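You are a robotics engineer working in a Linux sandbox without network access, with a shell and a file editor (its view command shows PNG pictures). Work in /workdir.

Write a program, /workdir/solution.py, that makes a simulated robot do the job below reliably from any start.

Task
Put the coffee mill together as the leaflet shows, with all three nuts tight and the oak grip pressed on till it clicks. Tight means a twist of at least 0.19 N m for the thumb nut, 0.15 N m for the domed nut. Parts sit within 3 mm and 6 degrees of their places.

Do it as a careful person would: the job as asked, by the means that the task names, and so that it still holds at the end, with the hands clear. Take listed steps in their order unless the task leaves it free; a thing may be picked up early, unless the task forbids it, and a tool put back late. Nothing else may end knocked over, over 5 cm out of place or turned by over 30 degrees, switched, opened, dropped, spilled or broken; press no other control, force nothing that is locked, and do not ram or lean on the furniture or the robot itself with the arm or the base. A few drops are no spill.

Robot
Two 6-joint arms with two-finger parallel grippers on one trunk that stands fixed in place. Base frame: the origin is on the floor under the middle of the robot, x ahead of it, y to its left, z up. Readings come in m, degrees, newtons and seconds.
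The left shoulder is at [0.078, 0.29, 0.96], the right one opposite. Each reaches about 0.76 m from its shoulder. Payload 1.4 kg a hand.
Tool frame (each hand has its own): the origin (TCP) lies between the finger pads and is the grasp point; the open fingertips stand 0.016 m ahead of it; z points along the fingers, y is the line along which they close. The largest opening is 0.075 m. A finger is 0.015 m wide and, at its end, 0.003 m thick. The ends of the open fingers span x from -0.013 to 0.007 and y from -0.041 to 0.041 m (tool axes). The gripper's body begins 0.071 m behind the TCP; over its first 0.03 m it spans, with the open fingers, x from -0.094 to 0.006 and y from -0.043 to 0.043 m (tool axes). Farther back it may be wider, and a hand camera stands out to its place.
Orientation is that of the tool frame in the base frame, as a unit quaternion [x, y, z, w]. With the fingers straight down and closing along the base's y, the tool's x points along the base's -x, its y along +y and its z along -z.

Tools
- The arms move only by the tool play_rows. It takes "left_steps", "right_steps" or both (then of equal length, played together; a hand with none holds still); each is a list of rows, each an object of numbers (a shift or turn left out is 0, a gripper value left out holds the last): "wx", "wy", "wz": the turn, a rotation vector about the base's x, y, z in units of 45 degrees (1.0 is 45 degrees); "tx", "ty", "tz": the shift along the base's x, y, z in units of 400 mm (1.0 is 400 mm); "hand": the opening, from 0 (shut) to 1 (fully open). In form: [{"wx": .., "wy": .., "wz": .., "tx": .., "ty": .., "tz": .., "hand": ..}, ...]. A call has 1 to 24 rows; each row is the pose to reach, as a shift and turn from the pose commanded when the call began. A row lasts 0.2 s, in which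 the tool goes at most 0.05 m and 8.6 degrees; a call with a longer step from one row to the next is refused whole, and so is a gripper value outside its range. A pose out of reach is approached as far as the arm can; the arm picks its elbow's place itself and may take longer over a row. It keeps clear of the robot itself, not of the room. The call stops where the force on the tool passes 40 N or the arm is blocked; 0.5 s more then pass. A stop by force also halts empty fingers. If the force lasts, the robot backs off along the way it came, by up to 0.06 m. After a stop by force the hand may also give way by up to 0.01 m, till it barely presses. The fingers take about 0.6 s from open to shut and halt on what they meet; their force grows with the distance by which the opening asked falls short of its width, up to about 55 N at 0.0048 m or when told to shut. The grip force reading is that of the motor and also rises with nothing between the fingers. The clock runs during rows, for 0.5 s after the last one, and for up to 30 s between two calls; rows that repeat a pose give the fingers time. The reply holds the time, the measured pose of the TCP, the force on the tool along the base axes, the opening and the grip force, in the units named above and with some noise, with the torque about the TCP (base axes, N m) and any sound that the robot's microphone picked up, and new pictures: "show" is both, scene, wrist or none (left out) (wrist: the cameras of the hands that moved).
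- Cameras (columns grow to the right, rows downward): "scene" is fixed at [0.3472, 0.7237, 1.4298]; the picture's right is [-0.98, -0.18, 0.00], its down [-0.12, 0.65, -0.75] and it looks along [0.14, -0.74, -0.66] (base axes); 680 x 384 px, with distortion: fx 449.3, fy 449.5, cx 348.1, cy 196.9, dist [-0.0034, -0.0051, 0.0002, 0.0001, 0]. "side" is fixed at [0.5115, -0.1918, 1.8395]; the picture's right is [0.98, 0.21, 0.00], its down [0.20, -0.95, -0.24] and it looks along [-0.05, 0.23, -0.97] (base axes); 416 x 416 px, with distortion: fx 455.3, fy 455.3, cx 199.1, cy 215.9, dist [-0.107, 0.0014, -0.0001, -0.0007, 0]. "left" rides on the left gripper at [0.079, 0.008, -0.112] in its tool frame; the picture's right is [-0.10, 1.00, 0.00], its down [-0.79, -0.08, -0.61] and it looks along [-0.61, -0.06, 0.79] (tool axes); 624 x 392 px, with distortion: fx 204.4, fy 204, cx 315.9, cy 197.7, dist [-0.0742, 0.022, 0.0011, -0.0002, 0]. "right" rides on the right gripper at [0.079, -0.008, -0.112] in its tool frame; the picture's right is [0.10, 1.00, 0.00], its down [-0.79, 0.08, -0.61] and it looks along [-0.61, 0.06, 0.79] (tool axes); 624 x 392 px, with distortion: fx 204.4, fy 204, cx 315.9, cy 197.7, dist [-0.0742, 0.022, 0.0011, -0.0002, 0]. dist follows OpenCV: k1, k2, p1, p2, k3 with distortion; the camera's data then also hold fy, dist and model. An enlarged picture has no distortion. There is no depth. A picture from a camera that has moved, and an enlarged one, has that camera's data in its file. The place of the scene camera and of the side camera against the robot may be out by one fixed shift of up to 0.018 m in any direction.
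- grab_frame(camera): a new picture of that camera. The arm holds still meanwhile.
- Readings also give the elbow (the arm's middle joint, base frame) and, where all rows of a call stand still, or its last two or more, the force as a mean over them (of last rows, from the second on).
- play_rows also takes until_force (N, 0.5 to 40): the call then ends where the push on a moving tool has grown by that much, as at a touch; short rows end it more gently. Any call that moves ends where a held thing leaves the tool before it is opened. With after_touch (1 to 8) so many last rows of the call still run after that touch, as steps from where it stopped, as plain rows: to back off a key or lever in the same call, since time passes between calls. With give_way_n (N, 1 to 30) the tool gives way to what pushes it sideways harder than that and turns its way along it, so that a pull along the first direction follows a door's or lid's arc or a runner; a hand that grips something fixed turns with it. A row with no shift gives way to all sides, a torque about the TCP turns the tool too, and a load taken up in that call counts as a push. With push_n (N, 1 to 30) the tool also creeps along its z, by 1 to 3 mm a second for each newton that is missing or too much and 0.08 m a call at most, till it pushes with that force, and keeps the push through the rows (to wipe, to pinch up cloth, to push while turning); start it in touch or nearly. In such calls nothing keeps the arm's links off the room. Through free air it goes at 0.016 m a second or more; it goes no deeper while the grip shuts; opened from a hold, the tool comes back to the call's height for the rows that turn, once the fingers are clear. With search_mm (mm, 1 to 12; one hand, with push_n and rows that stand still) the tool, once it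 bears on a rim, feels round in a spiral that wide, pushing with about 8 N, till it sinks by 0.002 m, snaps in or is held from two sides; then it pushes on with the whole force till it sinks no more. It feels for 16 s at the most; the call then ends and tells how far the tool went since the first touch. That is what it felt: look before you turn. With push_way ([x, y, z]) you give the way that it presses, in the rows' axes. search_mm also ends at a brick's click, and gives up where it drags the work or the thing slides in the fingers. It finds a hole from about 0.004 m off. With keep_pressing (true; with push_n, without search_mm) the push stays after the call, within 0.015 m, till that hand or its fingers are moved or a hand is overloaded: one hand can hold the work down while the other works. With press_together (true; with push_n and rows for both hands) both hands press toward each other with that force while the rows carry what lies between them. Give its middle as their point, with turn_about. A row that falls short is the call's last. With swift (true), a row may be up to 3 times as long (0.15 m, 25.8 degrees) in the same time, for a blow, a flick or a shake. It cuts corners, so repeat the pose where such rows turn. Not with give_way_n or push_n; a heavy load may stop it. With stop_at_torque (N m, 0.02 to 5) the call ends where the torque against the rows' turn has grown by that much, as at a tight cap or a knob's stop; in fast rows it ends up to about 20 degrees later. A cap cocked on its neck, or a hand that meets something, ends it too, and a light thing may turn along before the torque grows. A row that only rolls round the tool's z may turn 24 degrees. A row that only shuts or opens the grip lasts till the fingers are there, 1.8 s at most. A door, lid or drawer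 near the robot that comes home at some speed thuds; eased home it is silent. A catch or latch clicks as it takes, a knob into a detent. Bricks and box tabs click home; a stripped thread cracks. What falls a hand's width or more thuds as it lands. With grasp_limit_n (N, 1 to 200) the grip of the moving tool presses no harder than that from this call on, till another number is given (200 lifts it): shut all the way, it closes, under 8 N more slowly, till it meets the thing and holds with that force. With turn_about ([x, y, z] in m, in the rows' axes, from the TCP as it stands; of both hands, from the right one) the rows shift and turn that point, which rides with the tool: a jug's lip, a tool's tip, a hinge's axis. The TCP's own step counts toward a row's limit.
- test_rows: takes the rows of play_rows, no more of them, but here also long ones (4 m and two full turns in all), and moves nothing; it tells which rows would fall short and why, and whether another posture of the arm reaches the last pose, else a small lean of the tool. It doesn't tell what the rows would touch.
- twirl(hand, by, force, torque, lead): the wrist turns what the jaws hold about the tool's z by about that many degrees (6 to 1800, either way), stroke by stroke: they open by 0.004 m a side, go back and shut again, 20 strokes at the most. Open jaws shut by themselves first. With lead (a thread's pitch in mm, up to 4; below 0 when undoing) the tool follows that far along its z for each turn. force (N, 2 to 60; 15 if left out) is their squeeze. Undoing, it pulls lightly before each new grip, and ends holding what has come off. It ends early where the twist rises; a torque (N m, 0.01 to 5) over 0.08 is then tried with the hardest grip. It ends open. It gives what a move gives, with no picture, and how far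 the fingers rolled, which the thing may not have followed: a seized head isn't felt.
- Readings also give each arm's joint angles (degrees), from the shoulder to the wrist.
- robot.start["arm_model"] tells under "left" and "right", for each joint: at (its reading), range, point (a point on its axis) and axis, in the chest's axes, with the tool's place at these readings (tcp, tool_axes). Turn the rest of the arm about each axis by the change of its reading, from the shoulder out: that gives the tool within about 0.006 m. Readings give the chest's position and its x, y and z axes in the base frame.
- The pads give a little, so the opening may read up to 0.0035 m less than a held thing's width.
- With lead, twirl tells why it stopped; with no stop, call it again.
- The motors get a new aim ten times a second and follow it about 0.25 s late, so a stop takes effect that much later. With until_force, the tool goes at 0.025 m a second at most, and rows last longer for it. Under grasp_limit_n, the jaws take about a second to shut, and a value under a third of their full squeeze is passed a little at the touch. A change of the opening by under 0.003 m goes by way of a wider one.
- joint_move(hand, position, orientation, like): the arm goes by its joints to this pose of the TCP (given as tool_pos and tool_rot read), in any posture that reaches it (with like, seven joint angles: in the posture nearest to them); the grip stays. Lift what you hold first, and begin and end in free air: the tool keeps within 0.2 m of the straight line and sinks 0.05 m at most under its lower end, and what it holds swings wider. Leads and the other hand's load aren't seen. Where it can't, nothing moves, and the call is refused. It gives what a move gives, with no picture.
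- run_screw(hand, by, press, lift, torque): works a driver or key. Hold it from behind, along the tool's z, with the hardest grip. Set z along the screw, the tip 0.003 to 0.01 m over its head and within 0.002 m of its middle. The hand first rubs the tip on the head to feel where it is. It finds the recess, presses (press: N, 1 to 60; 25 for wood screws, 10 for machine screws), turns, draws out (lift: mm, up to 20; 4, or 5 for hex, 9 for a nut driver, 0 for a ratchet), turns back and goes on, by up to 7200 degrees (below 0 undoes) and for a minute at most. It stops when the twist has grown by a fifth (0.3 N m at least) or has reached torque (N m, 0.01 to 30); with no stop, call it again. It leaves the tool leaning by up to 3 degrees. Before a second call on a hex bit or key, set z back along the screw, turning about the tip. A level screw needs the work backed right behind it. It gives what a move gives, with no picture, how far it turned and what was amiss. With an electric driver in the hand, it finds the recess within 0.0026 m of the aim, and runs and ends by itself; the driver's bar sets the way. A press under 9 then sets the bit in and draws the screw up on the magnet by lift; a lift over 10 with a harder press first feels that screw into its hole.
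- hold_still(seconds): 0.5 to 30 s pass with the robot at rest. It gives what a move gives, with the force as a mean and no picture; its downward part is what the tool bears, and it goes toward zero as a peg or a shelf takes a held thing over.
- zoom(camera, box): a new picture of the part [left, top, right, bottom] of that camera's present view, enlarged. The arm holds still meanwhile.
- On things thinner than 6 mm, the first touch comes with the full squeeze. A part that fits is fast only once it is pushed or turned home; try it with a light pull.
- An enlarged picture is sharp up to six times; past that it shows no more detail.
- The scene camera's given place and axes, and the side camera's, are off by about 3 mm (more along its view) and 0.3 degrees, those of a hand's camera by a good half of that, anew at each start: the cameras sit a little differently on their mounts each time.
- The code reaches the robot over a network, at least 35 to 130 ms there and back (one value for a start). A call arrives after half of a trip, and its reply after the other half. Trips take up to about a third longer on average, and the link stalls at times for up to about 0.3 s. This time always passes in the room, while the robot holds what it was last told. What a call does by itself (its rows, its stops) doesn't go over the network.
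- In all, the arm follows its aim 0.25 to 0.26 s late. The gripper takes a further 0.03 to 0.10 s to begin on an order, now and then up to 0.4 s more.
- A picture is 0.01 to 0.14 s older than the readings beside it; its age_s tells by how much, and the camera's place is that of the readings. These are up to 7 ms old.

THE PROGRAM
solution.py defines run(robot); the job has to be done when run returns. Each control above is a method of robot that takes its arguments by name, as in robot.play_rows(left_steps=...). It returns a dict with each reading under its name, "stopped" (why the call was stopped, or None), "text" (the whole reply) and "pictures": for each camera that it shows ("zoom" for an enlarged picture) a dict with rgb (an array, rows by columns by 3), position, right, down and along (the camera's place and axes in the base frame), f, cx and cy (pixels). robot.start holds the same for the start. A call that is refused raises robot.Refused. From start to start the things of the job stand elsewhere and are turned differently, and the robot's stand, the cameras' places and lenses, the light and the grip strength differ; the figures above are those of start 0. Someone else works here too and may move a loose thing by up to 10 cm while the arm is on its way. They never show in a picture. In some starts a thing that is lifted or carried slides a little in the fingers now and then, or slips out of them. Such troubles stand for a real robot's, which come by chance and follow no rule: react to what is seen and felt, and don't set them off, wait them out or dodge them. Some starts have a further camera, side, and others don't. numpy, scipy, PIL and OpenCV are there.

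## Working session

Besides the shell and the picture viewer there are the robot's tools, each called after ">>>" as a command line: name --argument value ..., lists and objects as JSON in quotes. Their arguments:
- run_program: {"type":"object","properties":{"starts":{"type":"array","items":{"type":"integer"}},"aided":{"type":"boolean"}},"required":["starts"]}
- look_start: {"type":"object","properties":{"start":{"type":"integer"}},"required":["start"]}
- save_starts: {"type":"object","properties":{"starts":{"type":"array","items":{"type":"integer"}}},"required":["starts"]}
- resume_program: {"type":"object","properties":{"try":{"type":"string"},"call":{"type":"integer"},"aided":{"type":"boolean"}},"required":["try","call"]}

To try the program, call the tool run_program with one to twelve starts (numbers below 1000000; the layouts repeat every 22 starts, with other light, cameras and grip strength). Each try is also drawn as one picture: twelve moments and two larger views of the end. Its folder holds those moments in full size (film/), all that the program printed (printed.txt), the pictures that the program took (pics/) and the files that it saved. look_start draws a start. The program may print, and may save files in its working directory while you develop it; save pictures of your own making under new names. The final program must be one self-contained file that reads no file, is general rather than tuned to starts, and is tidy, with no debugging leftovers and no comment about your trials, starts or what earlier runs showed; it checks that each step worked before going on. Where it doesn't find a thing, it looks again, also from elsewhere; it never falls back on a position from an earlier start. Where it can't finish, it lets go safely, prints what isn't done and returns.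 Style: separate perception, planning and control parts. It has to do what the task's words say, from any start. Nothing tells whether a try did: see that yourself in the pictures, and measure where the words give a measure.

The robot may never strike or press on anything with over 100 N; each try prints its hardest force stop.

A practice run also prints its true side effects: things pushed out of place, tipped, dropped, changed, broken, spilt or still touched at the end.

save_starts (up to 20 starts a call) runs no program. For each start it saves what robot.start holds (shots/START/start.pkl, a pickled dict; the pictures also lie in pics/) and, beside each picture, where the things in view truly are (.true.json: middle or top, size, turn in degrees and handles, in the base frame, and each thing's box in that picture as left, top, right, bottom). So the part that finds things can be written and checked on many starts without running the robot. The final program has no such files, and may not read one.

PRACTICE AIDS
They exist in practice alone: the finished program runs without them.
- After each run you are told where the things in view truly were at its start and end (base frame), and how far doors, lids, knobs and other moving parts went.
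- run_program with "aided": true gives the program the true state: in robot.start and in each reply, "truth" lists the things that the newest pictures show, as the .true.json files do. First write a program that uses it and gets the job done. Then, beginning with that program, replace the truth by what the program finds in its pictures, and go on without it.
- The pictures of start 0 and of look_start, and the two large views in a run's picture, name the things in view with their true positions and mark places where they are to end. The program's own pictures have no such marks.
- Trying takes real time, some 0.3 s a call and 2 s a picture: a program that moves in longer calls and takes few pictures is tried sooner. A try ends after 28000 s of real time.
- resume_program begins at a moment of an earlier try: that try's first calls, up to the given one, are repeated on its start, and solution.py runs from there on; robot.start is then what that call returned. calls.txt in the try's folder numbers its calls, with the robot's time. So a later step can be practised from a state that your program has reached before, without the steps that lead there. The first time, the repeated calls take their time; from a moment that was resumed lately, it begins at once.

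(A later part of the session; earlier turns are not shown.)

```bash
cd /workdir; cat src/a_base.py src/b_shapes.py src/c_parts.py
```

```text
from copy import copy
from functools import cache, cached_property
from itertools import combinations, islice

import cv2
import numpy as np
from scipy import ndimage, sparse
from scipy.linalg import block_diag
from scipy.spatial import ConvexHull
from scipy.spatial.transform import Rotation

cv2.setNumThreads(1)

MM = 0.001
DEG = np.pi / 180
UP = np.array([0.0, 0.0, 1.0])
SIDES = ("left", "right")


class Trouble(Exception):
    """A step did not work out."""


# ======================================================================================
# Geometry
# ======================================================================================

def rot_x(a):
    c, s = np.cos(a), np.sin(a)
    return np.array([[1, 0, 0], [0, c, -s], [0, s, c]])


def rot_y(a):
    c, s = np.cos(a), np.sin(a)
    return np.array([[c, 0, s], [0, 1, 0], [-s, 0, c]])


def rot_z(a):
    c, s = np.cos(a), np.sin(a)
    return np.array([[c, -s, 0], [s, c, 0], [0, 0, 1]])


def rot_exp(w):
    return cv2.Rodrigues(np.asarray(w, float))[0]


def rot_log(R):
    return Rotation.from_matrix(R).as_rotvec()


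def wrap(a, period=2 * np.pi):
    return (a + period / 2) % period - period / 2


def unit(v):
    return v / np.maximum(np.linalg.norm(v, axis=-1, keepdims=True), 1e-12)


def norm(v):
    return float(np.linalg.norm(v))


def heading(a):
    return np.array([np.cos(a), np.sin(a), 0.0])


def carry(lever):
    """How a shift and turn about one point read about another, which lies at the lever from it."""
    return np.block([[np.eye(3), np.cross(np.eye(3), lever).T], [np.zeros((3, 3)), np.eye(3)]])


class Pose:
    """A rigid placement: rotation R and position p."""

    __slots__ = ("R", "p")

    def __init__(self, p=(0, 0, 0), R=None):
        self.p = np.array(p, float)
        self.R = np.eye(3) if R is None else R

    def __matmul__(self, other):
        return Pose(self.R @ other.p + self.p, self.R @ other.R)

    def __call__(self, points):
        return np.asarray(points, float) @ self.R.T + self.p

    def inv(self):
        return Pose(-self.R.T @ self.p, self.R.T)

    def local(self, points):
        return (np.asarray(points, float) - self.p) @ self.R

    def moved(self, shift):
        return Pose(self.p + shift, self.R)

    def nudged(self, step):
        """Shifted by step[:3] and turned about its own origin by step[3:]."""
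        return Pose(self.p + step[:3], rot_exp(step[3:]) @ self.R)

    def step_to(self, other):
        return np.r_[other.p - self.p, rot_log(other.R @ self.R.T)]

    @property
    def yaw(self):
        return float(np.arctan2(self.R[1, 0] - self.R[0, 1], self.R[0, 0] + self.R[1, 1]))

    @property
    def tilt(self):
        return float(np.arccos(np.clip(self.R[2, 2], -1, 1)))


def upright(p, yaw=0.0):
    return Pose(p, rot_z(yaw))


def tool_turn(azimuth, lean=0.0):
    """Fingers down, their tips leaning towards the azimuth, closing level and across it."""
    return rot_z(azimuth) @ rot_y(np.pi - lean)


class Kinematics:
    """One arm. Joints: azimuth, shoulder, elbow, wrist pitch, wrist swing, roll (radians)."""

    SHOULDER, UPPER, WRIST = 0.02, 0.264, 0.074
    FORE = np.array([-0.06, 0.0, 0.245])
    TOOL = np.array([0.044, 0.0, 0.1662])

    def __init__(self, side, start):
        model = start["arm_model"][side]
        self.side = side
        self.sign = -1.0 if side == "left" else 1.0
        self.base = np.array([*model["point"][0][:2], round(start["chest position"][2], 3)])
        ends = np.array([self.from_reading(q) for q in np.array(model["range"]).T])
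        self.low, self.high = ends.min(0), ends.max(0)

    def from_reading(self, q):
        s = self.sign
        return np.array([s * q[0], q[1], q[3], q[4], s * (q[5] - 90), s * q[6]]) * DEG

    def chain(self, q):
        """The tool's pose, and a point on each joint's axis with its direction."""
        turn = rot_z(q[0])
        shoulder = self.base + turn[:, 0] * self.SHOULDER
        elbow = shoulder + turn @ rot_y(q[1])[:, 2] * self.UPPER
        pitch = elbow + turn @ rot_y(q[1] + q[2]) @ self.FORE
        link = turn @ rot_y(q[1] + q[2] + q[3])
        wrist = pitch + link[:, 2] * self.WRIST
        R = link @ rot_x(q[4]) @ rot_z(q[5])
        points = np.array([self.base, shoulder, elbow, pitch, wrist, wrist])
        axes = np.array([UP, turn[:, 1], turn[:, 1], turn[:, 1], link[:, 0], R[:, 2]])
        return Pose(wrist + R @ self.TOOL, R), points, axes

    def forward(self, q):
        return self.chain(q)[0]

    def jacobian(self, q):
        pose, points, axes = self.chain(q)
        return np.hstack([np.cross(axes, pose.p - points), axes]).T

    def inverse(self, pose):
        """Joint angles with the elbow up, or None where the arm is too short."""
        wrist = pose.p - pose.R @ self.TOOL - self.base
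        azimuth = np.arctan2(wrist[1], wrist[0])
        M = rot_z(-azimuth) @ pose.R
        swing = -np.arcsin(np.clip(M[1, 2], -1, 1))
        pitch = np.arctan2(M[0, 2], M[2, 2]) % (2 * np.pi)
        roll = np.arctan2(M[1, 0], M[1, 1])
        out = np.hypot(wrist[0], wrist[1]) - self.SHOULDER - self.WRIST * np.sin(pitch)
        up = wrist[2] - self.WRIST * np.cos(pitch)
        fore = np.hypot(self.FORE[0], self.FORE[2])
        cos = (out ** 2 + up ** 2 - self.UPPER ** 2 - fore ** 2) / (2 * self.UPPER * fore)
        if abs(cos) > 1:
            return None
        bend = np.arccos(cos)
        shoulder = np.arctan2(out, up) - np.arctan2(fore * np.sin(bend), self.UPPER + fore * cos)
        elbow = bend - np.arctan2(self.FORE[0], self.FORE[2])
        return np.array([azimuth, shoulder, elbow, pitch - shoulder - elbow, swing, roll])

    def joints(self, reply):
        """Joint angles, refined by the finer readings of the tool and the elbow."""
        q = self.from_reading(reply[self.side + "_joint angles"])
        tool = Pose(reply[self.side + "_tool_pos"], Rotation.from_quat(reply[self.side + "_tool_rot"]).as_matrix())
        pose, points, axes = self.chain(q)
        J = self.jacobian(q)
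        elbow = np.cross(axes, points[2] - points).T * [1, 1, 0, 0, 0, 0]
        A = np.vstack([J[:3] / 1e-4, J[3:] / 1e-3, elbow / 1.5e-4, np.eye(6) / 6e-4])
        gap = pose.step_to(tool)
        b = np.r_[gap[:3] / 1e-4, gap[3:] / 1e-3, (reply[self.side + "_elbow"] - points[2]) / 1.5e-4, np.zeros(6)]
        return q + np.linalg.lstsq(A, b, rcond=None)[0]
from a_base import *


# ======================================================================================
# Shapes
# ======================================================================================

class Shape:
    """A rigid thing in its own frame, built in mm from turned and flat-sided solids.

    Its edges carry a weight that tells how surely they show in a picture."""

    def __init__(self):
        self.bands = np.zeros((0, 7))
        self.edges = np.zeros((0, 7))
        self.brows = np.zeros((0, 13))
        self.hulls = []
        self.solids = []
        self.limbs = []

    def circle(self, r, z, weight=1.0, at=(0, 0), slopes=()):
        """An edge; with the slopes (dr, dz) on both its sides, one that shows only as an outline."""
        a = np.linspace(0, 2 * np.pi, int(max(16, 3 * r)), endpoint=False)
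        points = np.c_[at[0] + r * np.cos(a), at[1] + r * np.sin(a), np.full(len(a), z)] * MM
        edge = np.c_[points, -np.sin(a), np.cos(a), 0 * a, np.full(len(a), weight)]
        if slopes:
            normals = [np.c_[dz * np.cos(a), dz * np.sin(a), 0 * a - dr] for dr, dz in slopes]
            self.brows = np.r_[self.brows, np.hstack([edge, *normals])]
        else:
            self.edges = np.r_[self.edges, edge]
        return self

    def line(self, corners, weight=1.0, step=3.0):
        corners = np.array(corners, float)
        for a, b in zip(corners, corners[1:]):
            n = int(max(3, norm(b - a) / step))
            points = (a + np.outer((np.arange(n) + 0.5) / n, b - a)) * MM
            self.edges = np.r_[self.edges, np.c_[points, np.tile([*unit(b - a), weight], (n, 1))]]
        return self

    def frame(self, x, y, z, weight=1.0, step=3.0):
        return self.line([(x[i], y[j], z) for i, j in ((0, 0), (1, 0), (1, 1), (0, 1), (0, 0))], weight, step)

    def turned(self, profile, at=(0, 0), outline=0.5):
        """A solid of revolution: (r, z, edge weight) from the bottom, up the outside and back in."""
        for (r0, z0, _), (r1, z1, _) in zip(profile, profile[1:]):
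            band = np.array([*at, r0, z0, r1, z1 + 0.01 * (z1 == z0)]) * MM
            self.bands = np.r_[self.bands, [[*band, outline * (z1 - z0 > 1.5)]]]
        for i, (r, z, weight) in enumerate(profile):
            if weight:
                self.circle(r, z, weight, at)
            elif 0 < i < len(profile) - 1 and profile[i - 1][1] < z < profile[i + 1][1] and r > 4:
                self.circle(r, z, outline, at, list(np.diff(np.array(profile[i - 1:i + 2])[:, :2], axis=0)))
        a = np.linspace(0, 2 * np.pi, 24, endpoint=False)
        self.solids.append(MM * np.concatenate(
            [np.c_[at[0] + r * np.cos(a), at[1] + r * np.sin(a), 0 * a + z] for r, z, _ in profile]))
        return self

    def hull(self, corners):
        corners = np.array(corners, float) * MM
        self.hulls.append(np.unique(np.round(ConvexHull(corners).equations, 7), axis=0))
        self.solids.append(corners)
        return self

    def block(self, x, y, z, top=0.0, sides=0.0, bottom=0.0):
        self.hull([(a, b, c) for a in x for b in y for c in z])
        for height, weight in ((z[1], top), (z[0], bottom)):
            if weight:
                self.frame(x, y, height, weight)
        if sides:
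            for a in x:
                for b in y:
                    self.line([(a, b, z[0]), (a, b, z[1])], sides)
        return self

    def attach(self, shape, pose):
        self.limbs.append((shape, pose))
        self.solids += [pose(solid) for solid in shape.solids]
        return self

    @cached_property
    def corners(self):
        return np.concatenate(self.solids)

    @cached_property
    def centre(self):
        return (self.corners.min(0) + self.corners.max(0)) / 2

    @cached_property
    def radius(self):
        return float(np.linalg.norm(self.corners - self.centre, axis=1).max())

    @cached_property
    def skin(self):
        """Points over the surface of the solids, a few millimetres apart."""
        points = []
        for solid in self.solids:
            for a, b, c in solid[ConvexHull(solid).simplices]:
                n = int(max(norm(b - a), norm(c - a), norm(c - b)) / (3 * MM)) + 1
                i, j = np.triu_indices(n + 1)
                points.append(a + np.outer(i / n, b - a) + np.outer((n - j) / n, c - a))
        points = np.concatenate(points)
        kept = np.unique(np.floor(points / (5 * MM)).astype(int), axis=0, return_index=True)[1]
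        return np.concatenate([points[kept]] + [s[ConvexHull(s).vertices] for s in self.solids if len(s) < 20])

    def contour(self, eye):
        """The edges, with the outlines that the turned solids show to an eye."""
        sight = eye - self.brows[:, :3]
        grazed = (sight * self.brows[:, 7:10]).sum(1) * (sight * self.brows[:, 10:]).sum(1) < 0
        found = [self.edges, self.brows[grazed, :7]]
        found += [Body(shape, pose).contour(eye) for shape, pose in self.limbs]
        for x, y, r0, z0, r1, z1, weight in self.bands[self.bands[:, 6] > 0]:
            away = np.hypot(eye[0] - x, eye[1] - y)
            cos = (r0 + (r1 - r0) / (z1 - z0) * (eye[2] - z0)) / max(away, 1e-6)
            if abs(cos) > 0.95:
                continue
            n = int(max(2, (z1 - z0) / (2.5 * MM)))
            for side in (-1, 1):
                out = heading(np.arctan2(eye[1] - y, eye[0] - x) + side * np.arccos(cos))
                a, b = [x, y, z0] + r0 * out, [x, y, z1] + r1 * out
                points = a + np.outer((np.arange(n) + 0.5) / n, b - a)
                found.append(np.c_[points, np.tile([*unit(b - a), weight], (n, 1))])
        return np.concatenate(found)

    def hides(self, points, eye):
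        """Which of the points lie behind this shape, seen from the eye."""
        rays = unit(eye - points)
        gap = self.centre - points
        along = np.maximum((gap * rays).sum(1), 0)
        near = np.flatnonzero(np.linalg.norm(gap - along[:, None] * rays, axis=1) < self.radius)
        hidden = np.zeros(len(points), bool)
        if not len(near):
            return hidden
        o, d = points[near], rays[near]
        for shape, pose in self.limbs:
            hidden[near] |= shape.hides(pose.local(o), pose.local(eye))
        far = np.linalg.norm(eye - o, axis=1)
        for planes in self.hulls:
            rate = d @ planes[:, :3].T
            t = -(o @ planes[:, :3].T + planes[:, 3] + 0.1 * MM) / np.where(np.abs(rate) < 1e-9, 1e-9, rate)
            enter = np.where(rate < 0, t, 0).max(1)
            leave = np.where(rate >= 0, t, far[:, None]).min(1)
            hidden[near] |= (enter < leave) & (leave > 0.5 * MM)
        if len(self.bands):
            x, y, r0, z0, r1, z1, _ = self.bands.T
            slope = (r1 - r0) / (z1 - z0)
            ox, oy, r = o[:, :1] - x, o[:, 1:2] - y, r0 + slope * (o[:, 2:] - z0)
            rise = slope * d[:, 2:]
            A = (d[:, :2] ** 2).sum(1)[:, None] - rise ** 2 + 1e-12
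            B = ox * d[:, :1] + oy * d[:, 1:2] - r * rise
            square = B ** 2 - A * (ox ** 2 + oy ** 2 - r ** 2)
            for sign in (-1, 1):
                t = (-B + sign * np.sqrt(np.maximum(square, 0))) / A
                s = (o[:, 2:] + t * d[:, 2:] - z0) / (z1 - z0)
                hidden[near] |= ((square > 0) & (s >= 0) & (s <= 1) & (t > 0.7 * MM) & (t < far[:, None])).any(1)
        return hidden


class Body:
    """A shape at a pose."""

    def __init__(self, shape, pose):
        self.shape, self.pose = shape, pose

    @property
    def centre(self):
        return self.pose(self.shape.centre)

    def contour(self, eye):
        edges = self.shape.contour(self.pose.local(eye))
        return np.c_[self.pose(edges[:, :3]), edges[:, 3:6] @ self.pose.R.T, edges[:, 6]]


def finger(sign):
    corners = [(-7, 0, 17), (5.5, 0, 17), (-7, 3, 17), (5.5, 3, 17), (7.5, 0, 0), (7.5, 0, -70), (7.5, 25, -70),
               (7.5, 25, -45), (-94, 0, -62), (-94, 0, -70), (-94, 20, -70)]
    return Shape().hull(np.array(corners) * [1, sign, 1])


FINGERS = {sign: finger(sign) for sign in (-1, 1)}
PALM = (Shape().block((-95, 8), (-46, 46), (-90, -66)).block((-95, -70), (-20, 20), (-120, -90))
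        .turned([(0, -200, 0), (30, -200, 0), (30, -90, 0), (0, -90, 0)], at=(-44, 0)))
CAMERA = Shape().block((68, 104), (-22, 22), (-140, -104)).block((-16, 68), (-12, 12), (-140, -118))
CHEST = Body(Shape().block((0, 166), (-430, 430), (793, 862)), Pose())


def gripper(tool, opening):
    return [Body(PALM, tool)] + [Body(shape, tool @ Pose([0, sign * opening / 2, 0])) for sign, shape in FINGERS.items()]
from b_shapes import *


# ======================================================================================
# The parts of the mill (mm; each origin lies at the middle of the foot)
# ======================================================================================

TABLE = 0.74
STUDS = (-54, 54)
PIN = 86


def box_shape():
    shape = Shape().block((-74, 74), (-76.5, 74), (0, 12), 0.7, 0.5, 0.5).block((-45, 45), (55, 65), (12, 54))
    shape.frame((-65, 65), (-65, 65), 86).circle(24.3, 86).circle(4.45, 74)
    shape.turned([(25.3, 86, 0), (24.3, 86, 0), (24.3, 74, 0), (0, 74, 0)])
    shape.line([(-45, -65, 12), (-45, -65, 54), (45, -65, 54), (45, -65, 12)], 0.7)
    shape.line([(-45, -65, 12), (-65, -65, 12), (-65, 65, 12), (65, 65, 12), (65, -65, 12), (45, -65, 12)], 0.3)
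    shape.line([(x, -65.4, z) for x, z in ((-28, 65.5), (28, 65.5), (28, 80.7), (-28, 80.7), (-28, 65.5))])
    for k in (-1, 1):
        shape.block((45 * k, 65 * k), (-65, 65), (12, 54))
        shape.block((25.3 * k, 65 * k), (-65, 65), (54, 86)).block((-65, 65), (25.3 * k, 65 * k), (54, 86))
        shape.line([(65 * k, -65, 12), (65 * k, -65, 86)], 0.7).line([(65 * k, 65, 12), (65 * k, 65, 86)], 0.7)
        shape.line([(-4.5, 24.3 * k, 86), (-4.5, 29.3 * k, 86), (4.5, 29.3 * k, 86), (4.5, 24.3 * k, 86)], 1, 1)
        shape.frame((-11, 11), (11 * k, 17 * k), 74, 1, 2)
    for x in STUDS:
        shape.turned([(2.8, 86, 0), (2.8, 136.2, 1), (3, 136.3, 0), (3, 149.5, 0), (2, 151.1, 1), (0, 151.1, 0)], (x, 0), 1)
    return shape


def drawer_shape():
    shape = Shape().block((-49.3, 49.3), (-7.4, 0), (0, 45.3), 1, 0.5, 0.5).block((-37.2, 37.2), (0, 114), (0, 4.4))
    shape.block((-37.2, 37.2), (0, 7), (0, 39.6)).block((-37.2, 37.2), (108.2, 114.5), (0, 39.6))
    shape.frame((-37.2, 37.2), (7, 108.2), 39.6, 0.8).frame((-37.2, 37.2), (7, 108.2), 4.4, 0.2)
    shape.line([(-40, 114.6, 39.6), (40, 114.6, 39.6)], 0.7).line([(-40, 115.5, 0), (40, 115.5, 0)], 0.3)
    for k in (-1, 1):
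        shape.block((37.2 * k, 44.1 * k), (0, 114), (0, 39.6))
        shape.line([(44.1 * k, 0, 39.6), (44.1 * k, 110, 39.6)]).line([(44.1 * k, 0, 0), (44.1 * k, 110, 0)], 0.5)
    knob = Shape().turned([(0, 0, 0), (3.7, 0, 0), (3.7, 7.5, 0)], outline=1)
    knob.turned([(0, 7.5, 0), (8.4, 7.5, 1), (8.4, 18.6, 0.7), (5, 21.5, 0.5), (0, 21.5, 0)], outline=1)
    return shape.attach(knob, Pose(np.array([0, -7.4, 21.7]) * MM, rot_x(np.pi / 2)))


def ring_shape():
    shape = Shape().turned([(15.8, 0, 0.5), (20.3, 0, 0.3), (23.1, 2.4, 0.4), (23.1, 19, 0.5), (22.2, 20, 1), (19.6, 20, 1), (15.8, 0, 0)])
    for k in (-1, 1):
        shape.block((-3.85, 3.85), (22.7 * k, 28.4 * k), (2, 9.2))
        shape.line([(-3.85, 22.8 * k, 9.2), (-3.85, 28.4 * k, 9.2), (3.85, 28.4 * k, 9.2), (3.85, 22.8 * k, 9.2)], 1, 1)
        for x in (-3.85, 3.85):
            shape.line([(x, 28.4 * k, 2), (x, 28.4 * k, 9.2)], 1, 1).line([(x, 22.8 * k, 2), (x, 22.8 * k, 9.2)], 0.7, 1)
    return shape


def tube(radius, bore, height, chamfer):
    return Shape().turned([(bore, 0, 0.3), (radius - 0.3, 0, 0.6), (radius, 0.4, 0), (radius, height - chamfer, 0.5),
                           (radius - 0.6, height, 1), (bore, height, 1), (bore, 0, 0)])


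def spindle_shape():
    shape = Shape().turned([(0, 0, 0), (3.5, 0, 0), (4.2, 1, 0), (4.2, 13.6, 0), (14.25, 13.6, 0.7), (8.05, 33.4, 0.7), (0, 33.4, 0)], outline=1)
    shape.turned([(6, 33.4, 0.5), (6, 120.3, 0.5), (5.5, 120.8, 0.5), (0, 120.8, 0)], outline=1)
    shape.block((-3.4, 3.4), (-3.4, 3.4), (120.8, 130), 1, 1, 0.5)
    return shape.turned([(3, 130, 0), (3, 141.7, 0), (2, 142.9, 0.7), (0, 142.9, 0)], outline=1)


class Grasp:
    """The tool's pose in a part's frame, the width between the fingers, and how little it is liked."""

    def __init__(self, tool, width, cost):
        self.tool, self.width, self.cost = tool, width, cost


def pinches(tips, width, azimuths=(0,), leans=range(-30, 51, 10), slant=0, cost=0.0):
    """Grasps whose fingertips reach down to a point (mm, degrees)."""
    grasps = []
    for azimuth in azimuths:
        R = rot_x(slant * DEG) @ tool_turn(azimuth * DEG)
        for lean in np.array(leans) * DEG:
            pad = np.array(tips) - R[:, 2] * (7 * np.cos(lean) + 6 * abs(np.sin(lean)))
            grasps.append(Grasp(Pose(pad * MM, R @ rot_y(-lean)) @ Pose([0, 0, -10 * MM]), width * MM, cost))
    return grasps


class Kind:
    """A sort of part. It looks the same in so many turns about its axis, and is held with a squeeze (N)."""

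    ROUND = 24

    def __init__(self, name, shape, grasps=(), turns=ROUND, squeeze=20, count=1):
        self.name, self.shape, self.grasps = name, shape, grasps
        self.turns, self.squeeze, self.count = turns, squeeze, count

    def alike(self, pose):
        return [pose @ upright((0, 0, 0), 2 * np.pi * k / self.turns) for k in range(self.turns)]


class Thing(Body):
    def __init__(self, kind, pose):
        super().__init__(kind.shape, pose)
        self.kind = kind


ALONG, ACROSS = (0, 180), (90, 270)
MILD = range(-20, 31, 10)
BOX = Kind("box", box_shape(), [
    grasp for azimuth in range(0, 360, 90) for k in (-1, 1)
    for grasp in pinches(rot_z(azimuth * DEG) @ [-3, 43.5 * k, 77], 43, [azimuth], range(-10, 41, 10))], 1, 200)
DRAWER = Kind("drawer", drawer_shape(), (
    pinches((0, -0.2, 27), 14.4, ALONG, MILD) + pinches((0, 111.7, 22), 7, ALONG, MILD, cost=0.5)
    + pinches((40.6, 45, 22), 7, ACROSS, MILD, cost=0.2) + pinches((-40.6, 45, 22), 7, ACROSS, MILD, cost=0.2)), 1, 200)
RACK = Kind("rack", Shape().block((-24, 124), (-26.5, 26.5), (0, 20), 1, 0.5, 0.7)
            .circle(8, 20, 0.7, (50, 0)).circle(8, 20, 0.7, (100, 0)), turns=1)
RING = Kind("ring burr", ring_shape(), pinches((0, 0, 11.5), 46.2, range(0, 180, 15), MILD), 2, 35)
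SPINDLE = Kind("spindle", spindle_shape(), pinches((0, 0, 95), 12, range(0, 90, 15), range(-30, 61, 10)), 4, 200)
SPACER = Kind("spacer", tube(7.18, 3.2, 42, 0.6), pinches((0, 0, 20), 14.4), count=2)
HOPPER = Kind("hopper", Shape().turned([(26.1, 0, 0.5), (27.9, 0, 0.5), (27.9, 10.7, 0.5), (42.1, 41, 1), (38.9, 41, 1),
                                        (21, 11.1, 0.7), (26.1, 9, 0), (26.1, 0, 0)]),
              pinches((0, 33.9, 28.6), 4.2, ALONG, range(-30, 41, 10), slant=-28), squeeze=200)
BRIDGE = Kind("bridge", Shape().block((-66, 66), (-12, 12), (0, 11.8), 1, 0.3, 0.7)
              .turned([(6.3, 11.8, 0), (10.6, 11.8, 0.7), (10.6, 16, 1), (6.3, 16, 1), (6.3, 11.8, 0)])
              .circle(3.54, 11.8, 1, (STUDS[0], 0)).circle(3.54, 11.8, 1, (STUDS[1], 0)),
              [grasp for x in (0, -18, 18, -40) for grasp in pinches((x, 0, 2.5), 24, cost=(x / 35) ** 2)], 2, 200)
NUT = Kind("thumb nut", tube(11.97, 3.26, 12, 1.1), pinches((0, 0, 3), 24), count=2)
SPRING = Kind("spring", Shape().turned([(6.6, 0, 0.3), (9, 0, 0.6), (9, 14.7, 0), (8.7, 15, 1), (6.6, 15, 1), (6.6, 0, 0)]),
              pinches((0, 0, 4), 18), squeeze=12)
WHEEL = Kind("grind wheel", tube(19.85, 6.25, 12, 0.8), pinches((0, 0, 3), 39.7))
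COLLAR = Kind("collar", tube(12.6, 6.2, 10, 0.6), pinches((0, 0, 2.5), 25.2))
CRANK = Kind("crank", Shape().block((-11, 97), (-9.5, 9.5), (0, 11.7), 1, 0.3, 0.7).frame((-4.1, 4.1), (-4.1, 4.1), 11.7, 1, 1.5)
             .turned([(3.9, 11.7, 0.3), (3.9, 33, 0), (2.6, 34, 1), (0, 34, 0)], (PIN, 0)),
             [grasp for x in (10, 35, 60) for grasp in pinches((x, 0, 2.5), 19, ALONG, cost=((x - 30) / 35) ** 2)], 1, 200)
DOME = Kind("domed nut", Shape().turned([(0, 0, 0), (12, 0.3, 0.3), (12, 13, 0.5), (10.5, 14, 0.7), (10.1, 17, 0), (8.4, 19.5, 0),
                                         (5.5, 21.5, 0), (3, 22.5, 0), (0, 22.9, 0)], outline=1), pinches((0, 0, 3), 24))
GRIP = Kind("oak grip", Shape().turned([(0, 0, 0), (10.2, 0, 0.7), (11.8, 8, 0), (13.25, 16, 0), (13.2, 23.3, 1), (13.25, 29, 0),
                                        (10.6, 34.3, 0), (0, 35, 0)], outline=1), pinches((0, 0, 14), 26.4), squeeze=200)
KINDS = (BOX, DRAWER, RACK, HOPPER, BRIDGE, CRANK, RING, WHEEL, SPINDLE, GRIP, NUT, COLLAR, DOME, SPRING, SPACER)

STUD_PAIR = Shape()
for stud in STUDS:
    STUD_PAIR.turned([(3, 86, 0), (3, 153, 0), (0, 153, 0)], (stud, 0))
DRAWER_PUSHES = pinches((0, -33, 14), 0, ALONG, range(-20, 41, 10))


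class Seat:
    """Where a part belongs in the box's frame (mm).

    Its foot comes down from over everything, finds an opening at each gate, and is let go at rest."""

    def __init__(self, kind, place, gates=(), over=0, rest=None, play=0.6):
        self.kind, self.pose = kind, Pose(np.array(place) * MM)
        self.gates, self.over = np.array(gates) * MM, max((over, *gates)) * MM
        self.rest, self.play = (rest or place[2]) * MM, play * MM


SPINDLE_TIP, SHOULDER, STUD_TIP = 203.5, 181.5, 151
SEATS = (
    Seat(DRAWER, (0, -65, 12)),
    Seat(RING, (0, 0, 74), [86], rest=78, play=0.8),
    Seat(SPINDLE, (0, 0, 60.6), [74], over=94),
    *(Seat(SPACER, (x, 0, 86), [STUD_TIP]) for x in STUDS),
    Seat(HOPPER, (0, 0, 86), [94], over=SPINDLE_TIP, play=1.2),
    Seat(BRIDGE, (0, 0, 128), [SHOULDER, STUD_TIP], over=SPINDLE_TIP),
    *(Seat(NUT, (x, 0, 140), [STUD_TIP], rest=146) for x in STUDS),
    Seat(SPRING, (0, 0, 144), [SHOULDER], over=SPINDLE_TIP),
    Seat(WHEEL, (0, 0, 160), [SHOULDER], over=SPINDLE_TIP),
    Seat(COLLAR, (0, 0, 172), [SHOULDER], over=SPINDLE_TIP),
    Seat(CRANK, (0, 0, 182), [SPINDLE_TIP, 190.6]),
    Seat(DOME, (0, 0, 194), [SPINDLE_TIP], rest=199),
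    Seat(GRIP, (PIN, 0, 194), [216], rest=200),
)
```

```bash
cd /workdir; cat src/d_vision.py src/e_calib.py
```

```text
from c_parts import *


# ======================================================================================
# Perception: pictures and the fitting of shapes to them
# ======================================================================================

def camera_pose(picture):
    u, _, vt = np.linalg.svd(np.column_stack([picture["right"], picture["down"], picture["along"]]))
    return Pose(picture["position"], u @ vt)


class View:
    """A picture without distortion, the pose of its camera, and the bodies that ride with it."""

    def __init__(self, rgb, f, centre, pose, riders=()):
        self.rgb, self.f, self.centre, self.pose, self.riders = rgb, f, np.array(centre), pose, riders
        self.size = np.array(rgb.shape[1::-1])

    @classmethod
    def of(cls, picture, pose, riders=()):
        rgb, f, cx, cy = np.ascontiguousarray(picture["rgb"]), picture["f"], picture["cx"], picture["cy"]
        if np.any(picture.get("dist", 0)):
            K = np.array([[f, 0, cx], [0, picture.get("fy", f), cy], [0, 0, 1]])
            maps = cv2.initUndistortRectifyMap(K, np.array(picture["dist"], float), None,
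                                               np.array([[f, 0, cx], [0, f, cy], [0, 0, 1]]), rgb.shape[1::-1], cv2.CV_32FC1)
            rgb = cv2.remap(rgb, *maps, cv2.INTER_CUBIC, borderMode=cv2.BORDER_REPLICATE)
        return cls(rgb, f, (cx, cy), pose, riders)

    def move_to(self, pose):
        change = pose @ self.pose.inv()
        self.pose, self.riders = pose, [Body(body.shape, change @ body.pose) for body in self.riders]

    def shrunk(self, k):
        if k == 1:
            return self
        w, h = self.size // k
        rgb = cv2.resize(self.rgb[:h * k, :w * k], (w, h), interpolation=cv2.INTER_AREA)
        return View(rgb, self.f / k, (self.centre + 0.5) / k - 0.5, self.pose, self.riders)

    def project(self, points):
        c = self.pose.local(points)
        return c[..., :2] / np.maximum(c[..., 2:], 1e-3) * self.f + self.centre

    def rays(self, pixels):
        c = (np.asarray(pixels, float) - self.centre) / self.f
        return unit(np.concatenate([c, np.ones_like(c[..., :1])], -1)) @ self.pose.R.T

    def inside(self, pixels, margin=0):
        return ((pixels >= margin) & (pixels <= self.size - 1 - margin)).all(-1)

    def scale(self, point):
        """Pixels for a metre at that point."""
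        return self.f / max(self.pose.local(point)[2], 0.02)

    def flow(self, points):
        """How the pixels move as the points do."""
        c = self.pose.local(points)
        depth = np.maximum(c[:, 2], 1e-3)[:, None, None]
        return self.f / depth * (self.pose.R.T[:2] - c[:, :2, None] / depth * self.pose.R.T[2])

    def sees(self, points, bodies):
        seen = self.inside(self.project(points), 2)
        for body in [*self.riders, *bodies]:
            if seen.any():
                seen[seen] = ~body.shape.hides(body.pose.local(points[seen]), body.pose.local(self.pose.p))
        return seen

    def sample(self, pixels):
        pixels = pixels.astype(np.float32)
        return cv2.remap(self.rgb.astype(np.float32), pixels[..., 0], pixels[..., 1], cv2.INTER_CUBIC,
                         borderMode=cv2.BORDER_REPLICATE)

    @cached_property
    def field(self):
        return edge_field(self.rgb)


def edge_field(rgb):
    """The strength of the edges, levelled off, times the cosine and sine of twice their direction."""
    image = cv2.GaussianBlur(rgb.astype(np.float32), (0, 0), 0.7)
    gx, gy = cv2.Sobel(image, -1, 1, 0, scale=1 / 8), cv2.Sobel(image, -1, 0, 1, scale=1 / 8)
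    add = np.ones((1, 3), np.float32)
    c, s = cv2.transform(gx * gx - gy * gy, add), cv2.transform(2 * gx * gy, add)
    return np.dstack([c, s]) / (cv2.magnitude(c, s) + 60)[..., None]


def splat(pixels, values, size):
    """An image with the values spread at the pixels."""
    image = np.zeros((size[1] + 1, size[0] + 1, values.shape[1]), np.float32)
    low = np.floor(pixels).astype(int)
    for step in ((0, 0), (0, 1), (1, 0), (1, 1)):
        share = np.prod(1 - np.abs(pixels - low - step), axis=1)
        np.add.at(image, (low[:, 1] + step[1], low[:, 0] + step[0]), values * share[:, None])
    return image


class Outline:
    """The edge points of some bodies that a view shows."""

    def __init__(self, bodies, view, others=()):
        rows = np.concatenate([body.contour(view.pose.p) for body in bodies])
        rows = rows[view.sees(rows[:, :3], [*bodies, *others])]
        self.points, self.pixels, self.flow = rows[:, :3], view.project(rows[:, :3]), view.flow(rows[:, :3])
        along = np.einsum("nij,nj->ni", self.flow, rows[:, 3:6])
        length = np.linalg.norm(along, axis=1) / np.maximum(np.linalg.norm(self.flow, axis=(1, 2)), 1e-9)
        self.weight = rows[:, 6] * np.clip(2 * length, 0, 1)
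        self.tangent = unit(along)
        self.normal = self.tangent[:, ::-1] * [1, -1]

    def template(self):
        x, y = self.normal.T
        return np.c_[x * x - y * y, 2 * x * y] * (self.weight / self.weight.sum())[:, None]

    def jacobian(self, pivot):
        """How far each point moves across its edge with a shift, and a turn about the pivot."""
        across = np.einsum("ni,nij->nj", self.normal, self.flow)
        return np.c_[across, np.cross(self.points - pivot, across)]

    def peaks(self, view, reach):
        """Places and strengths of the edges that the picture shows across each point."""
        steps = np.arange(-reach - 1, reach + 1.1, 0.5)
        across = self.pixels[:, None] + steps[:, None] * self.normal[:, None]
        strips = view.sample(np.concatenate([across + k * self.tangent[:, None] for k in (-1.2, 0, 1.2)], 1))
        profile = strips.reshape(len(across), 3, len(steps), 3).mean(1)
        rise = np.linalg.norm(profile[:, 2:] - profile[:, :-2], axis=2)
        before, here, after = rise[:, :-2], rise[:, 1:-1], rise[:, 2:]
        peak = (here >= before) & (here > after)
        place = steps[2:-2] + 0.25 * (after - before) / np.maximum(2 * here - before - after, 1e-6)
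        return np.where(peak, place, 1e3), np.where(peak, here ** 2 / (here ** 2 + 8.0 ** 2), 0)


def spread(shift, turn, R=np.eye(3), lever=(0, 0, 0)):
    """Covariance of a pose from its errors along (mm) and about (degrees) axes R, from which it lies at the lever."""
    cov = np.zeros((6, 6))
    cov[:3, :3] = R @ np.diag((np.ones(3) * shift * MM) ** 2) @ R.T
    cov[3:, 3:] = R @ np.diag((np.ones(3) * turn * DEG) ** 2) @ R.T
    return carry(lever) @ cov @ carry(lever).T


class Fit:
    """The pose of a group of bodies, drawn from a first guess towards the edges in pictures.

    The quality is the share of the expected edges that were met."""

    def __init__(self, bodies, cov, others=()):
        self.guess = self.pose = bodies[0].pose
        self.members = [(body.shape, self.pose.inv() @ body.pose) for body in bodies]
        self.prior, self.cov, self.others = cov, cov, others
        self.quality = self.shown = 0.0

    @property
    def bodies(self):
        return [Body(shape, self.pose @ pose) for shape, pose in self.members]

    def slide(self, view):
        """Shift the outline over the picture to where it matches best."""
        outline = Outline(self.bodies, view, self.others)
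        if outline.weight.sum() < 3:
            return self
        flow = view.flow(outline.points.mean(0)[None])[0]
        cov = flow @ self.prior[:3, :3] @ flow.T
        reach = int(3 * np.sqrt(np.linalg.eigvalsh(cov)[-1])) + 2
        low = np.floor(outline.pixels.min(0)).astype(int)
        size = np.ceil(outline.pixels.max(0)).astype(int) - low + 1
        field = cv2.copyMakeBorder(view.field, reach, reach + 2, reach, reach + 2, cv2.BORDER_CONSTANT)
        field = field[low[1]:low[1] + size[1] + 1 + 2 * reach, low[0]:low[0] + size[0] + 1 + 2 * reach]
        score = cv2.matchTemplate(field, splat(outline.pixels - low, outline.template(), size), cv2.TM_CCORR)
        shifts = np.dstack(np.meshgrid(*[np.arange(-reach, reach + 1)] * 2))
        score = score - 0.008 * np.einsum("yxi,ij,yxj->yx", shifts, np.linalg.inv(cov + np.eye(2)), shifts)
        best = shifts[np.unravel_index(score.argmax(), score.shape)]
        self.pose = self.pose.moved(self.prior[:3, :3] @ flow.T @ np.linalg.solve(cov, best))
        return self

    def refine(self, views, reach=4, rounds=2):
        stiffness = np.linalg.inv(self.prior)
        for slack in np.geomspace(reach / 2, 0.9, rounds):
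            outlines = [(Outline(self.bodies, view, self.others), view) for view in views]
            outlines = [(o, view) for o, view in outlines if o.weight.sum() > 2]
            if not outlines:
                self.quality = self.shown = 0.0
                return self
            J = np.concatenate([o.jacobian(self.pose.p) for o, _ in outlines])
            weight = np.concatenate([o.weight for o, _ in outlines])
            place, strength = (np.concatenate(x) for x in zip(*[o.peaks(view, reach) for o, view in outlines]))
            trust = weight / weight.sum() * min(weight.sum(), 40) / 0.3 ** 2
            gone, step, rows = self.guess.step_to(self.pose), np.zeros(6), np.arange(len(J))
            for width in np.geomspace(slack, max(slack / 2, 0.7), 5):
                pull = strength / (1 + ((place - (J @ step)[:, None]) / width) ** 2) ** 2
                chosen = pull.argmax(1)
                w = trust * pull[rows, chosen]
                H = J.T * w @ J + stiffness
                step = np.linalg.solve(H, J.T @ (w * place[rows, chosen]) - stiffness @ gone)
            met = (strength * np.exp(-0.5 * (place - (J @ step)[:, None]) ** 2)).max(1)
            self.pose, self.cov = self.pose.nudged(step), np.linalg.inv(H)
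            self.quality, self.shown = float(met @ weight / weight.sum()), float(weight.sum())
        return self

    @property
    def merit(self):
        gone = self.guess.step_to(self.pose)
        return self.quality - 0.004 * gone @ np.linalg.solve(self.prior, gone)

    def starts(self, scale):
        """Turns away from the guess that the prior allows and that would lead to other edges."""
        radius = self.bodies[0].shape.radius
        sizes, axes = np.linalg.eigh(self.prior[3:, 3:])
        steps = [np.zeros(6)]
        for size, axis in zip(np.sqrt(sizes), axes.T):
            count = min(int(size * radius * scale / 1.5), 4)
            steps += [self.prior[:, 3:] @ axis / size * 2 * k / max(count, 1.3) for k in range(-count, count + 1) if k]
        return steps

    def locate(self, view):
        """Search a coarse copy of the picture, then refine in ever finer ones. Returns the best fit."""
        first = self.bodies[0]
        k = int(np.clip(first.shape.radius * view.scale(first.centre) / 35, 1, 4))
        levels = [view.shrunk(level) for level in sorted({k, max(k // 2, 1), 1}, reverse=True)]
        fits = []
        for step in self.starts(levels[0].scale(first.centre)):
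            fit = copy(self)
            fit.pose = self.pose.nudged(step)
            fit.slide(levels[0])
            for level in levels:
                fit.refine([level])
            fits.append(fit)
        return max(fits, key=lambda fit: fit.merit)
from d_vision import *


# ======================================================================================
# Perception: where the hands and their cameras truly are
# ======================================================================================

class Calibration:
    """The true poses of a tool and its camera, from the joint readings.

    Its values: shift and turn of the arm's foot, joint offsets, their sag under the hand's
    weight, and shift and turn of the camera on its mount."""

    FOOT, OFFSET, SAG, MOUNT = slice(0, 6), slice(6, 12), slice(12, 18), slice(18, 24)
    ERRORS = np.r_[[20 * MM] * 3, [3 * DEG] * 3, [3 * DEG] * 6, np.array([1e-3, 3, 3, 6, 6, 1e-3]) * DEG,
                   [1.7 * MM] * 3, [0.17 * DEG] * 3]

    def __init__(self, side, start):
        self.arm = Kinematics(side, start)
        self.values = np.zeros(24)
        self.given_mount = self.arm.forward(self.arm.joints(start)).inv() @ camera_pose(start["pictures"][side])

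    @property
    def mount(self):
        return self.given_mount.nudged(self.values[self.MOUNT])

    @property
    def foot(self):
        return Pose(self.arm.base).nudged(self.values[self.FOOT]) @ Pose(-self.arm.base)

    def bend(self, q):
        pose, points, axes = self.arm.chain(q)
        lever = pose([-0.04, 0, -0.1]) - points
        return self.values[self.OFFSET] + self.values[self.SAG] * (lever[:, 0] * axes[:, 1] - lever[:, 1] * axes[:, 0])

    def tool(self, q):
        return self.foot @ self.arm.forward(q + self.bend(q))

    def camera(self, q):
        return self.tool(q) @ self.mount

    def joints(self, pose):
        """The readings at which the tool truly has this pose, or None."""
        true = self.arm.inverse(self.foot.inv() @ pose)
        return None if true is None else true - self.bend(true - self.values[self.OFFSET])

    def sensitivity(self, q):
        """How the camera's pose changes with each value."""
        before, columns = self.camera(q), []
        for i in range(len(self.values)):
            self.values[i] += 1e-5
            after = self.camera(q)
            self.values[i] -= 1e-5
            turn = after.R @ before.R.T
            columns.append([*(after.p - before.p), turn[2, 1], turn[0, 2], turn[1, 0]])
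        return np.array(columns).T / 1e-5


def free_mask(view):
    """The pixels that the gripper leaves free."""
    mask = np.full(view.rgb.shape[:2], 255, np.uint8)
    for body in view.riders:
        for solid in body.shape.solids:
            corners = body.pose(solid)
            pixels = view.project(corners[view.pose.local(corners)[:, 2] > 0.01])
            if len(pixels) > 2:
                cv2.fillConvexPoly(mask, cv2.convexHull(np.clip(pixels, -4000, 4000).astype(np.int32)), 0)
    return cv2.erode(mask, np.ones((9, 9), np.uint8))


def feature_tracks(views):
    """Spots that several views share: for each sighting its view, its spot and its pixel."""
    sift, pixels, looks = cv2.SIFT_create(700, contrastThreshold=0.015), [], []
    for view in views:
        keys, look = sift.detectAndCompute(cv2.cvtColor(view.rgb, cv2.COLOR_RGB2GRAY), free_mask(view))
        pixels.append(np.array([key.pt for key in keys]).reshape(-1, 2) - 0.25)
        looks.append(unit(np.sqrt(look)) if keys else np.zeros((0, 128), np.float32))
    first = np.cumsum([0] + [len(p) for p in pixels])
    links = [np.zeros((0, 2), int)]
    for i, j in combinations([k for k in range(len(views)) if len(pixels[k]) > 20], 2):
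        apart = 1 - looks[i] @ looks[j].T
        two = np.partition(apart, 1, axis=1)
        b = apart.argmin(1)
        a = np.flatnonzero((two[:, 0] < 0.55 * two[:, 1]) & (apart.argmin(0)[b] == np.arange(len(b))))
        if len(a) < 14:
            continue
        rays = [(pixels[k][n] - views[k].centre) / views[k].f for k, n in ((i, a), (j, b[a]))]
        good = cv2.findEssentialMat(*rays, np.eye(3), cv2.RANSAC, 0.99, 1 / views[i].f, 60)[1]
        if good is not None and good.sum() >= 12:
            links.append(np.c_[first[i] + a, first[j] + b[a]][good[:, 0] > 0])
    links = np.concatenate(links)
    graph = sparse.coo_matrix((np.ones(len(links)), links.T), shape=(first[-1],) * 2)
    spot = sparse.csgraph.connected_components(graph, directed=False)[1]
    seen_in = np.repeat(np.arange(len(views)), np.diff(first))
    count = np.bincount(spot)
    distinct = np.bincount(np.unique(spot * len(views) + seen_in) // len(views))
    keep = ((count >= 3) & (count == distinct))[spot]
    return seen_in[keep], np.unique(spot[keep], return_inverse=True)[1], np.concatenate(pixels)[keep]


def sum_by(index, values, count):
    total = np.zeros((count, *values.shape[1:]))
    np.add.at(total, index, values)
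    return total


class Adjustment:
    """Adjusts the calibrations until the views agree on the spots and things they share.

    Each shot is (calibration, joints, views), its views taken from one pose. The spots that
    the pictures share end up as places; each shot may be off by a little play of its own."""

    PLAY = np.repeat([0.6 * MM, 0.2 * DEG], 3)

    def __init__(self, shots):
        self.shots, self.views = shots, [views[0] for _, _, views in shots]
        self.arms = list(dict.fromkeys(calibration for calibration, _, _ in shots))
        self.seen_in, self.spot, pixels = feature_tracks(self.views)
        if len(pixels) < 100:
            raise Trouble("the pictures share too few spots to calibrate the arms")
        self.count, self.play = self.spot.max() + 1, np.zeros((len(shots), 6))
        self.f = np.array([view.f for view in self.views])[self.seen_in, None]
        self.seen = (pixels - np.array([view.centre for view in self.views])[self.seen_in]) / self.f
        R, eye = self.cameras()
        rays = np.einsum("nij,nj->ni", R, unit(np.c_[self.seen, np.ones(len(pixels))]))
        across = np.eye(3) - rays[:, :, None] * rays[:, None]
        self.places = np.linalg.solve(
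            sum_by(self.spot, across + 0.01 * np.eye(3), self.count),
            sum_by(self.spot, across @ eye[..., None] + 0.01 * (eye + 0.5 * rays)[..., None], self.count))[..., 0]
        for turn, slack in enumerate(np.r_[np.geomspace(20, 0.5, 22), [0.5] * 4]):
            if turn < 4 or turn % 4 == 0:
                self.linearise()
            self.step(slack)

    def cameras(self):
        return (np.array([getattr(view.pose, part) for view in self.views])[self.seen_in] for part in "Rp")

    def linearise(self):
        n, size = len(self.shots), len(Calibration.ERRORS)
        self.M = np.c_[np.zeros((6 * n, size * len(self.arms))), np.eye(6 * n)]
        for i, (calibration, q, _) in enumerate(self.shots):
            self.M[6 * i:6 * i + 6, size * self.arms.index(calibration):][:, :size] = calibration.sensitivity(q)

    def eliminate(self, seen_in, item, A, B, r):
        """Normal equations of the views alone, from rows A (item), B (view) and misses r;
        and the items' steps as a function of the views' step."""
        n, count = len(self.shots), item.max() + 1
        At, Bt = A.transpose(0, 2, 1), B.transpose(0, 2, 1)
        loose = np.linalg.inv(sum_by(item, At @ A, count) + 300 * np.eye(3))
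        tie = sum_by(item * n + seen_in, Bt @ A, count * n).reshape(count, 6 * n, 3)
        pull, eased = sum_by(item, At @ r, count), tie @ loose
        H = block_diag(*sum_by(seen_in, Bt @ B, n)) - np.tensordot(eased, tie, ((0, 2), (0, 2)))
        g = sum_by(seen_in, Bt @ r, n).ravel() - (eased @ pull).sum(0)[:, 0]
        return H, g, loose, lambda step: (loose @ (pull - tie.transpose(0, 2, 1) @ step[:, None]))[..., 0]

    def step(self, slack, more_H=0, more_g=0):
        R, eye = self.cameras()
        offset = self.places[self.spot] - eye
        c = np.einsum("nji,nj->ni", R, offset)
        depth, axes = np.maximum(c[:, 2:], 0.03), R.transpose(0, 2, 1)
        miss = (self.seen - c[:, :2] / depth) * self.f
        w = 1 / (0.5 * np.sqrt(1 + (miss ** 2).sum(1, keepdims=True) / slack ** 2))
        A = (self.f * w / depth)[..., None] * (axes[:, :2] - (c[:, :2] / depth)[..., None] * axes[:, 2:])
        B = np.concatenate([-A, np.cross(A, offset[:, None])], 2)
        H, g, loose, follow = self.eliminate(self.seen_in, self.spot, A, B, (miss * w)[..., None])
        for i, (calibration, q, views) in enumerate(self.shots):
            tip = views[0].pose(calibration.mount.inv().p)
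            J = carry(tip - views[0].pose.p)[:3] / (10 * MM)
            H[6 * i:6 * i + 6, 6 * i:6 * i + 6] += J.T @ J
            g[6 * i:6 * i + 6] += J.T @ (calibration.arm.forward(q).p - tip) / (10 * MM)
        stiffness = np.r_[np.tile(Calibration.ERRORS, len(self.arms)), np.tile(self.PLAY, len(self.shots))] ** -2
        values = np.concatenate([calibration.values for calibration in self.arms] + [self.play.ravel()])
        step = np.linalg.solve(self.M.T @ (H + more_H) @ self.M + np.diag(stiffness), self.M.T @ (g + more_g) - stiffness * values)
        self.places += follow(self.M @ step)
        self.play += step[-self.play.size:].reshape(-1, 6)
        for calibration, change in zip(self.arms, step[:-self.play.size].reshape(len(self.arms), -1)):
            calibration.values += change
        for (calibration, q, views), play in zip(self.shots, self.play):
            for view in views:
                view.move_to(calibration.camera(q).nudged(play))
        worst = np.zeros(self.count)
        np.maximum.at(worst, self.spot, np.linalg.norm(miss, axis=1))
        self.sure = (worst < 1.0) & (np.trace(loose, axis1=1, axis2=2) < (4 * MM) ** 2)
        return self.M @ step

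    def level(self, things, others):
        """Bring in things that rest on the table: they fix its plane. Adjusts their places too."""
        sightings = []
        for i, (_, _, views) in enumerate(self.shots):
            for k, thing in enumerate(things):
                view = max(views, key=lambda v: v.f * v.inside(v.project(thing.pose(thing.shape.corners[::7]))).all())
                if view.inside(view.project(thing.centre), 10) and thing.shape.radius * view.scale(thing.centre) > 9:
                    fit = Fit([thing], spread(4, 1.5), [body for body in [*things, *others] if body is not thing]).locate(view)
                    if fit.quality > 0.55 and fit.shown > 25:
                        sightings.append((i, k, view.pose.inv() @ fit.pose, fit))
        seen_in, item = np.array([s[:2] for s in sightings]).reshape(-1, 2).T
        if len(set(item)) < 3:
            raise Trouble("too few parts are in sight to find the table")
        for slack in (30, 10, 5, 3, 3, 3):
            A, B, r = [], [], []
            for i, k, seen, fit in sightings:
                camera, pose = self.views[i].pose, things[k].pose
                root = np.linalg.cholesky(np.linalg.inv(fit.cov + spread(0.15, 0.05))).T
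                miss = root @ pose.step_to(camera @ seen)
                w = 1 / np.sqrt(1 + (miss @ miss) / slack ** 2)
                A.append(w * root[:, [0, 1, 5]])
                B.append(-w * root @ carry(pose.p - camera.p))
                r.append(w * miss[:, None])
            H, g, _, follow = self.eliminate(seen_in, item, np.array(A), np.array(B), np.array(r))
            for thing, (x, y, yaw) in zip(things, follow(self.step(0.5, H, g))):
                thing.pose = thing.pose.nudged([x, y, 0, 0, 0, yaw])
        log('level', np.bincount(seen_in), np.bincount(item), np.median([norm(x) for x in r]))
```

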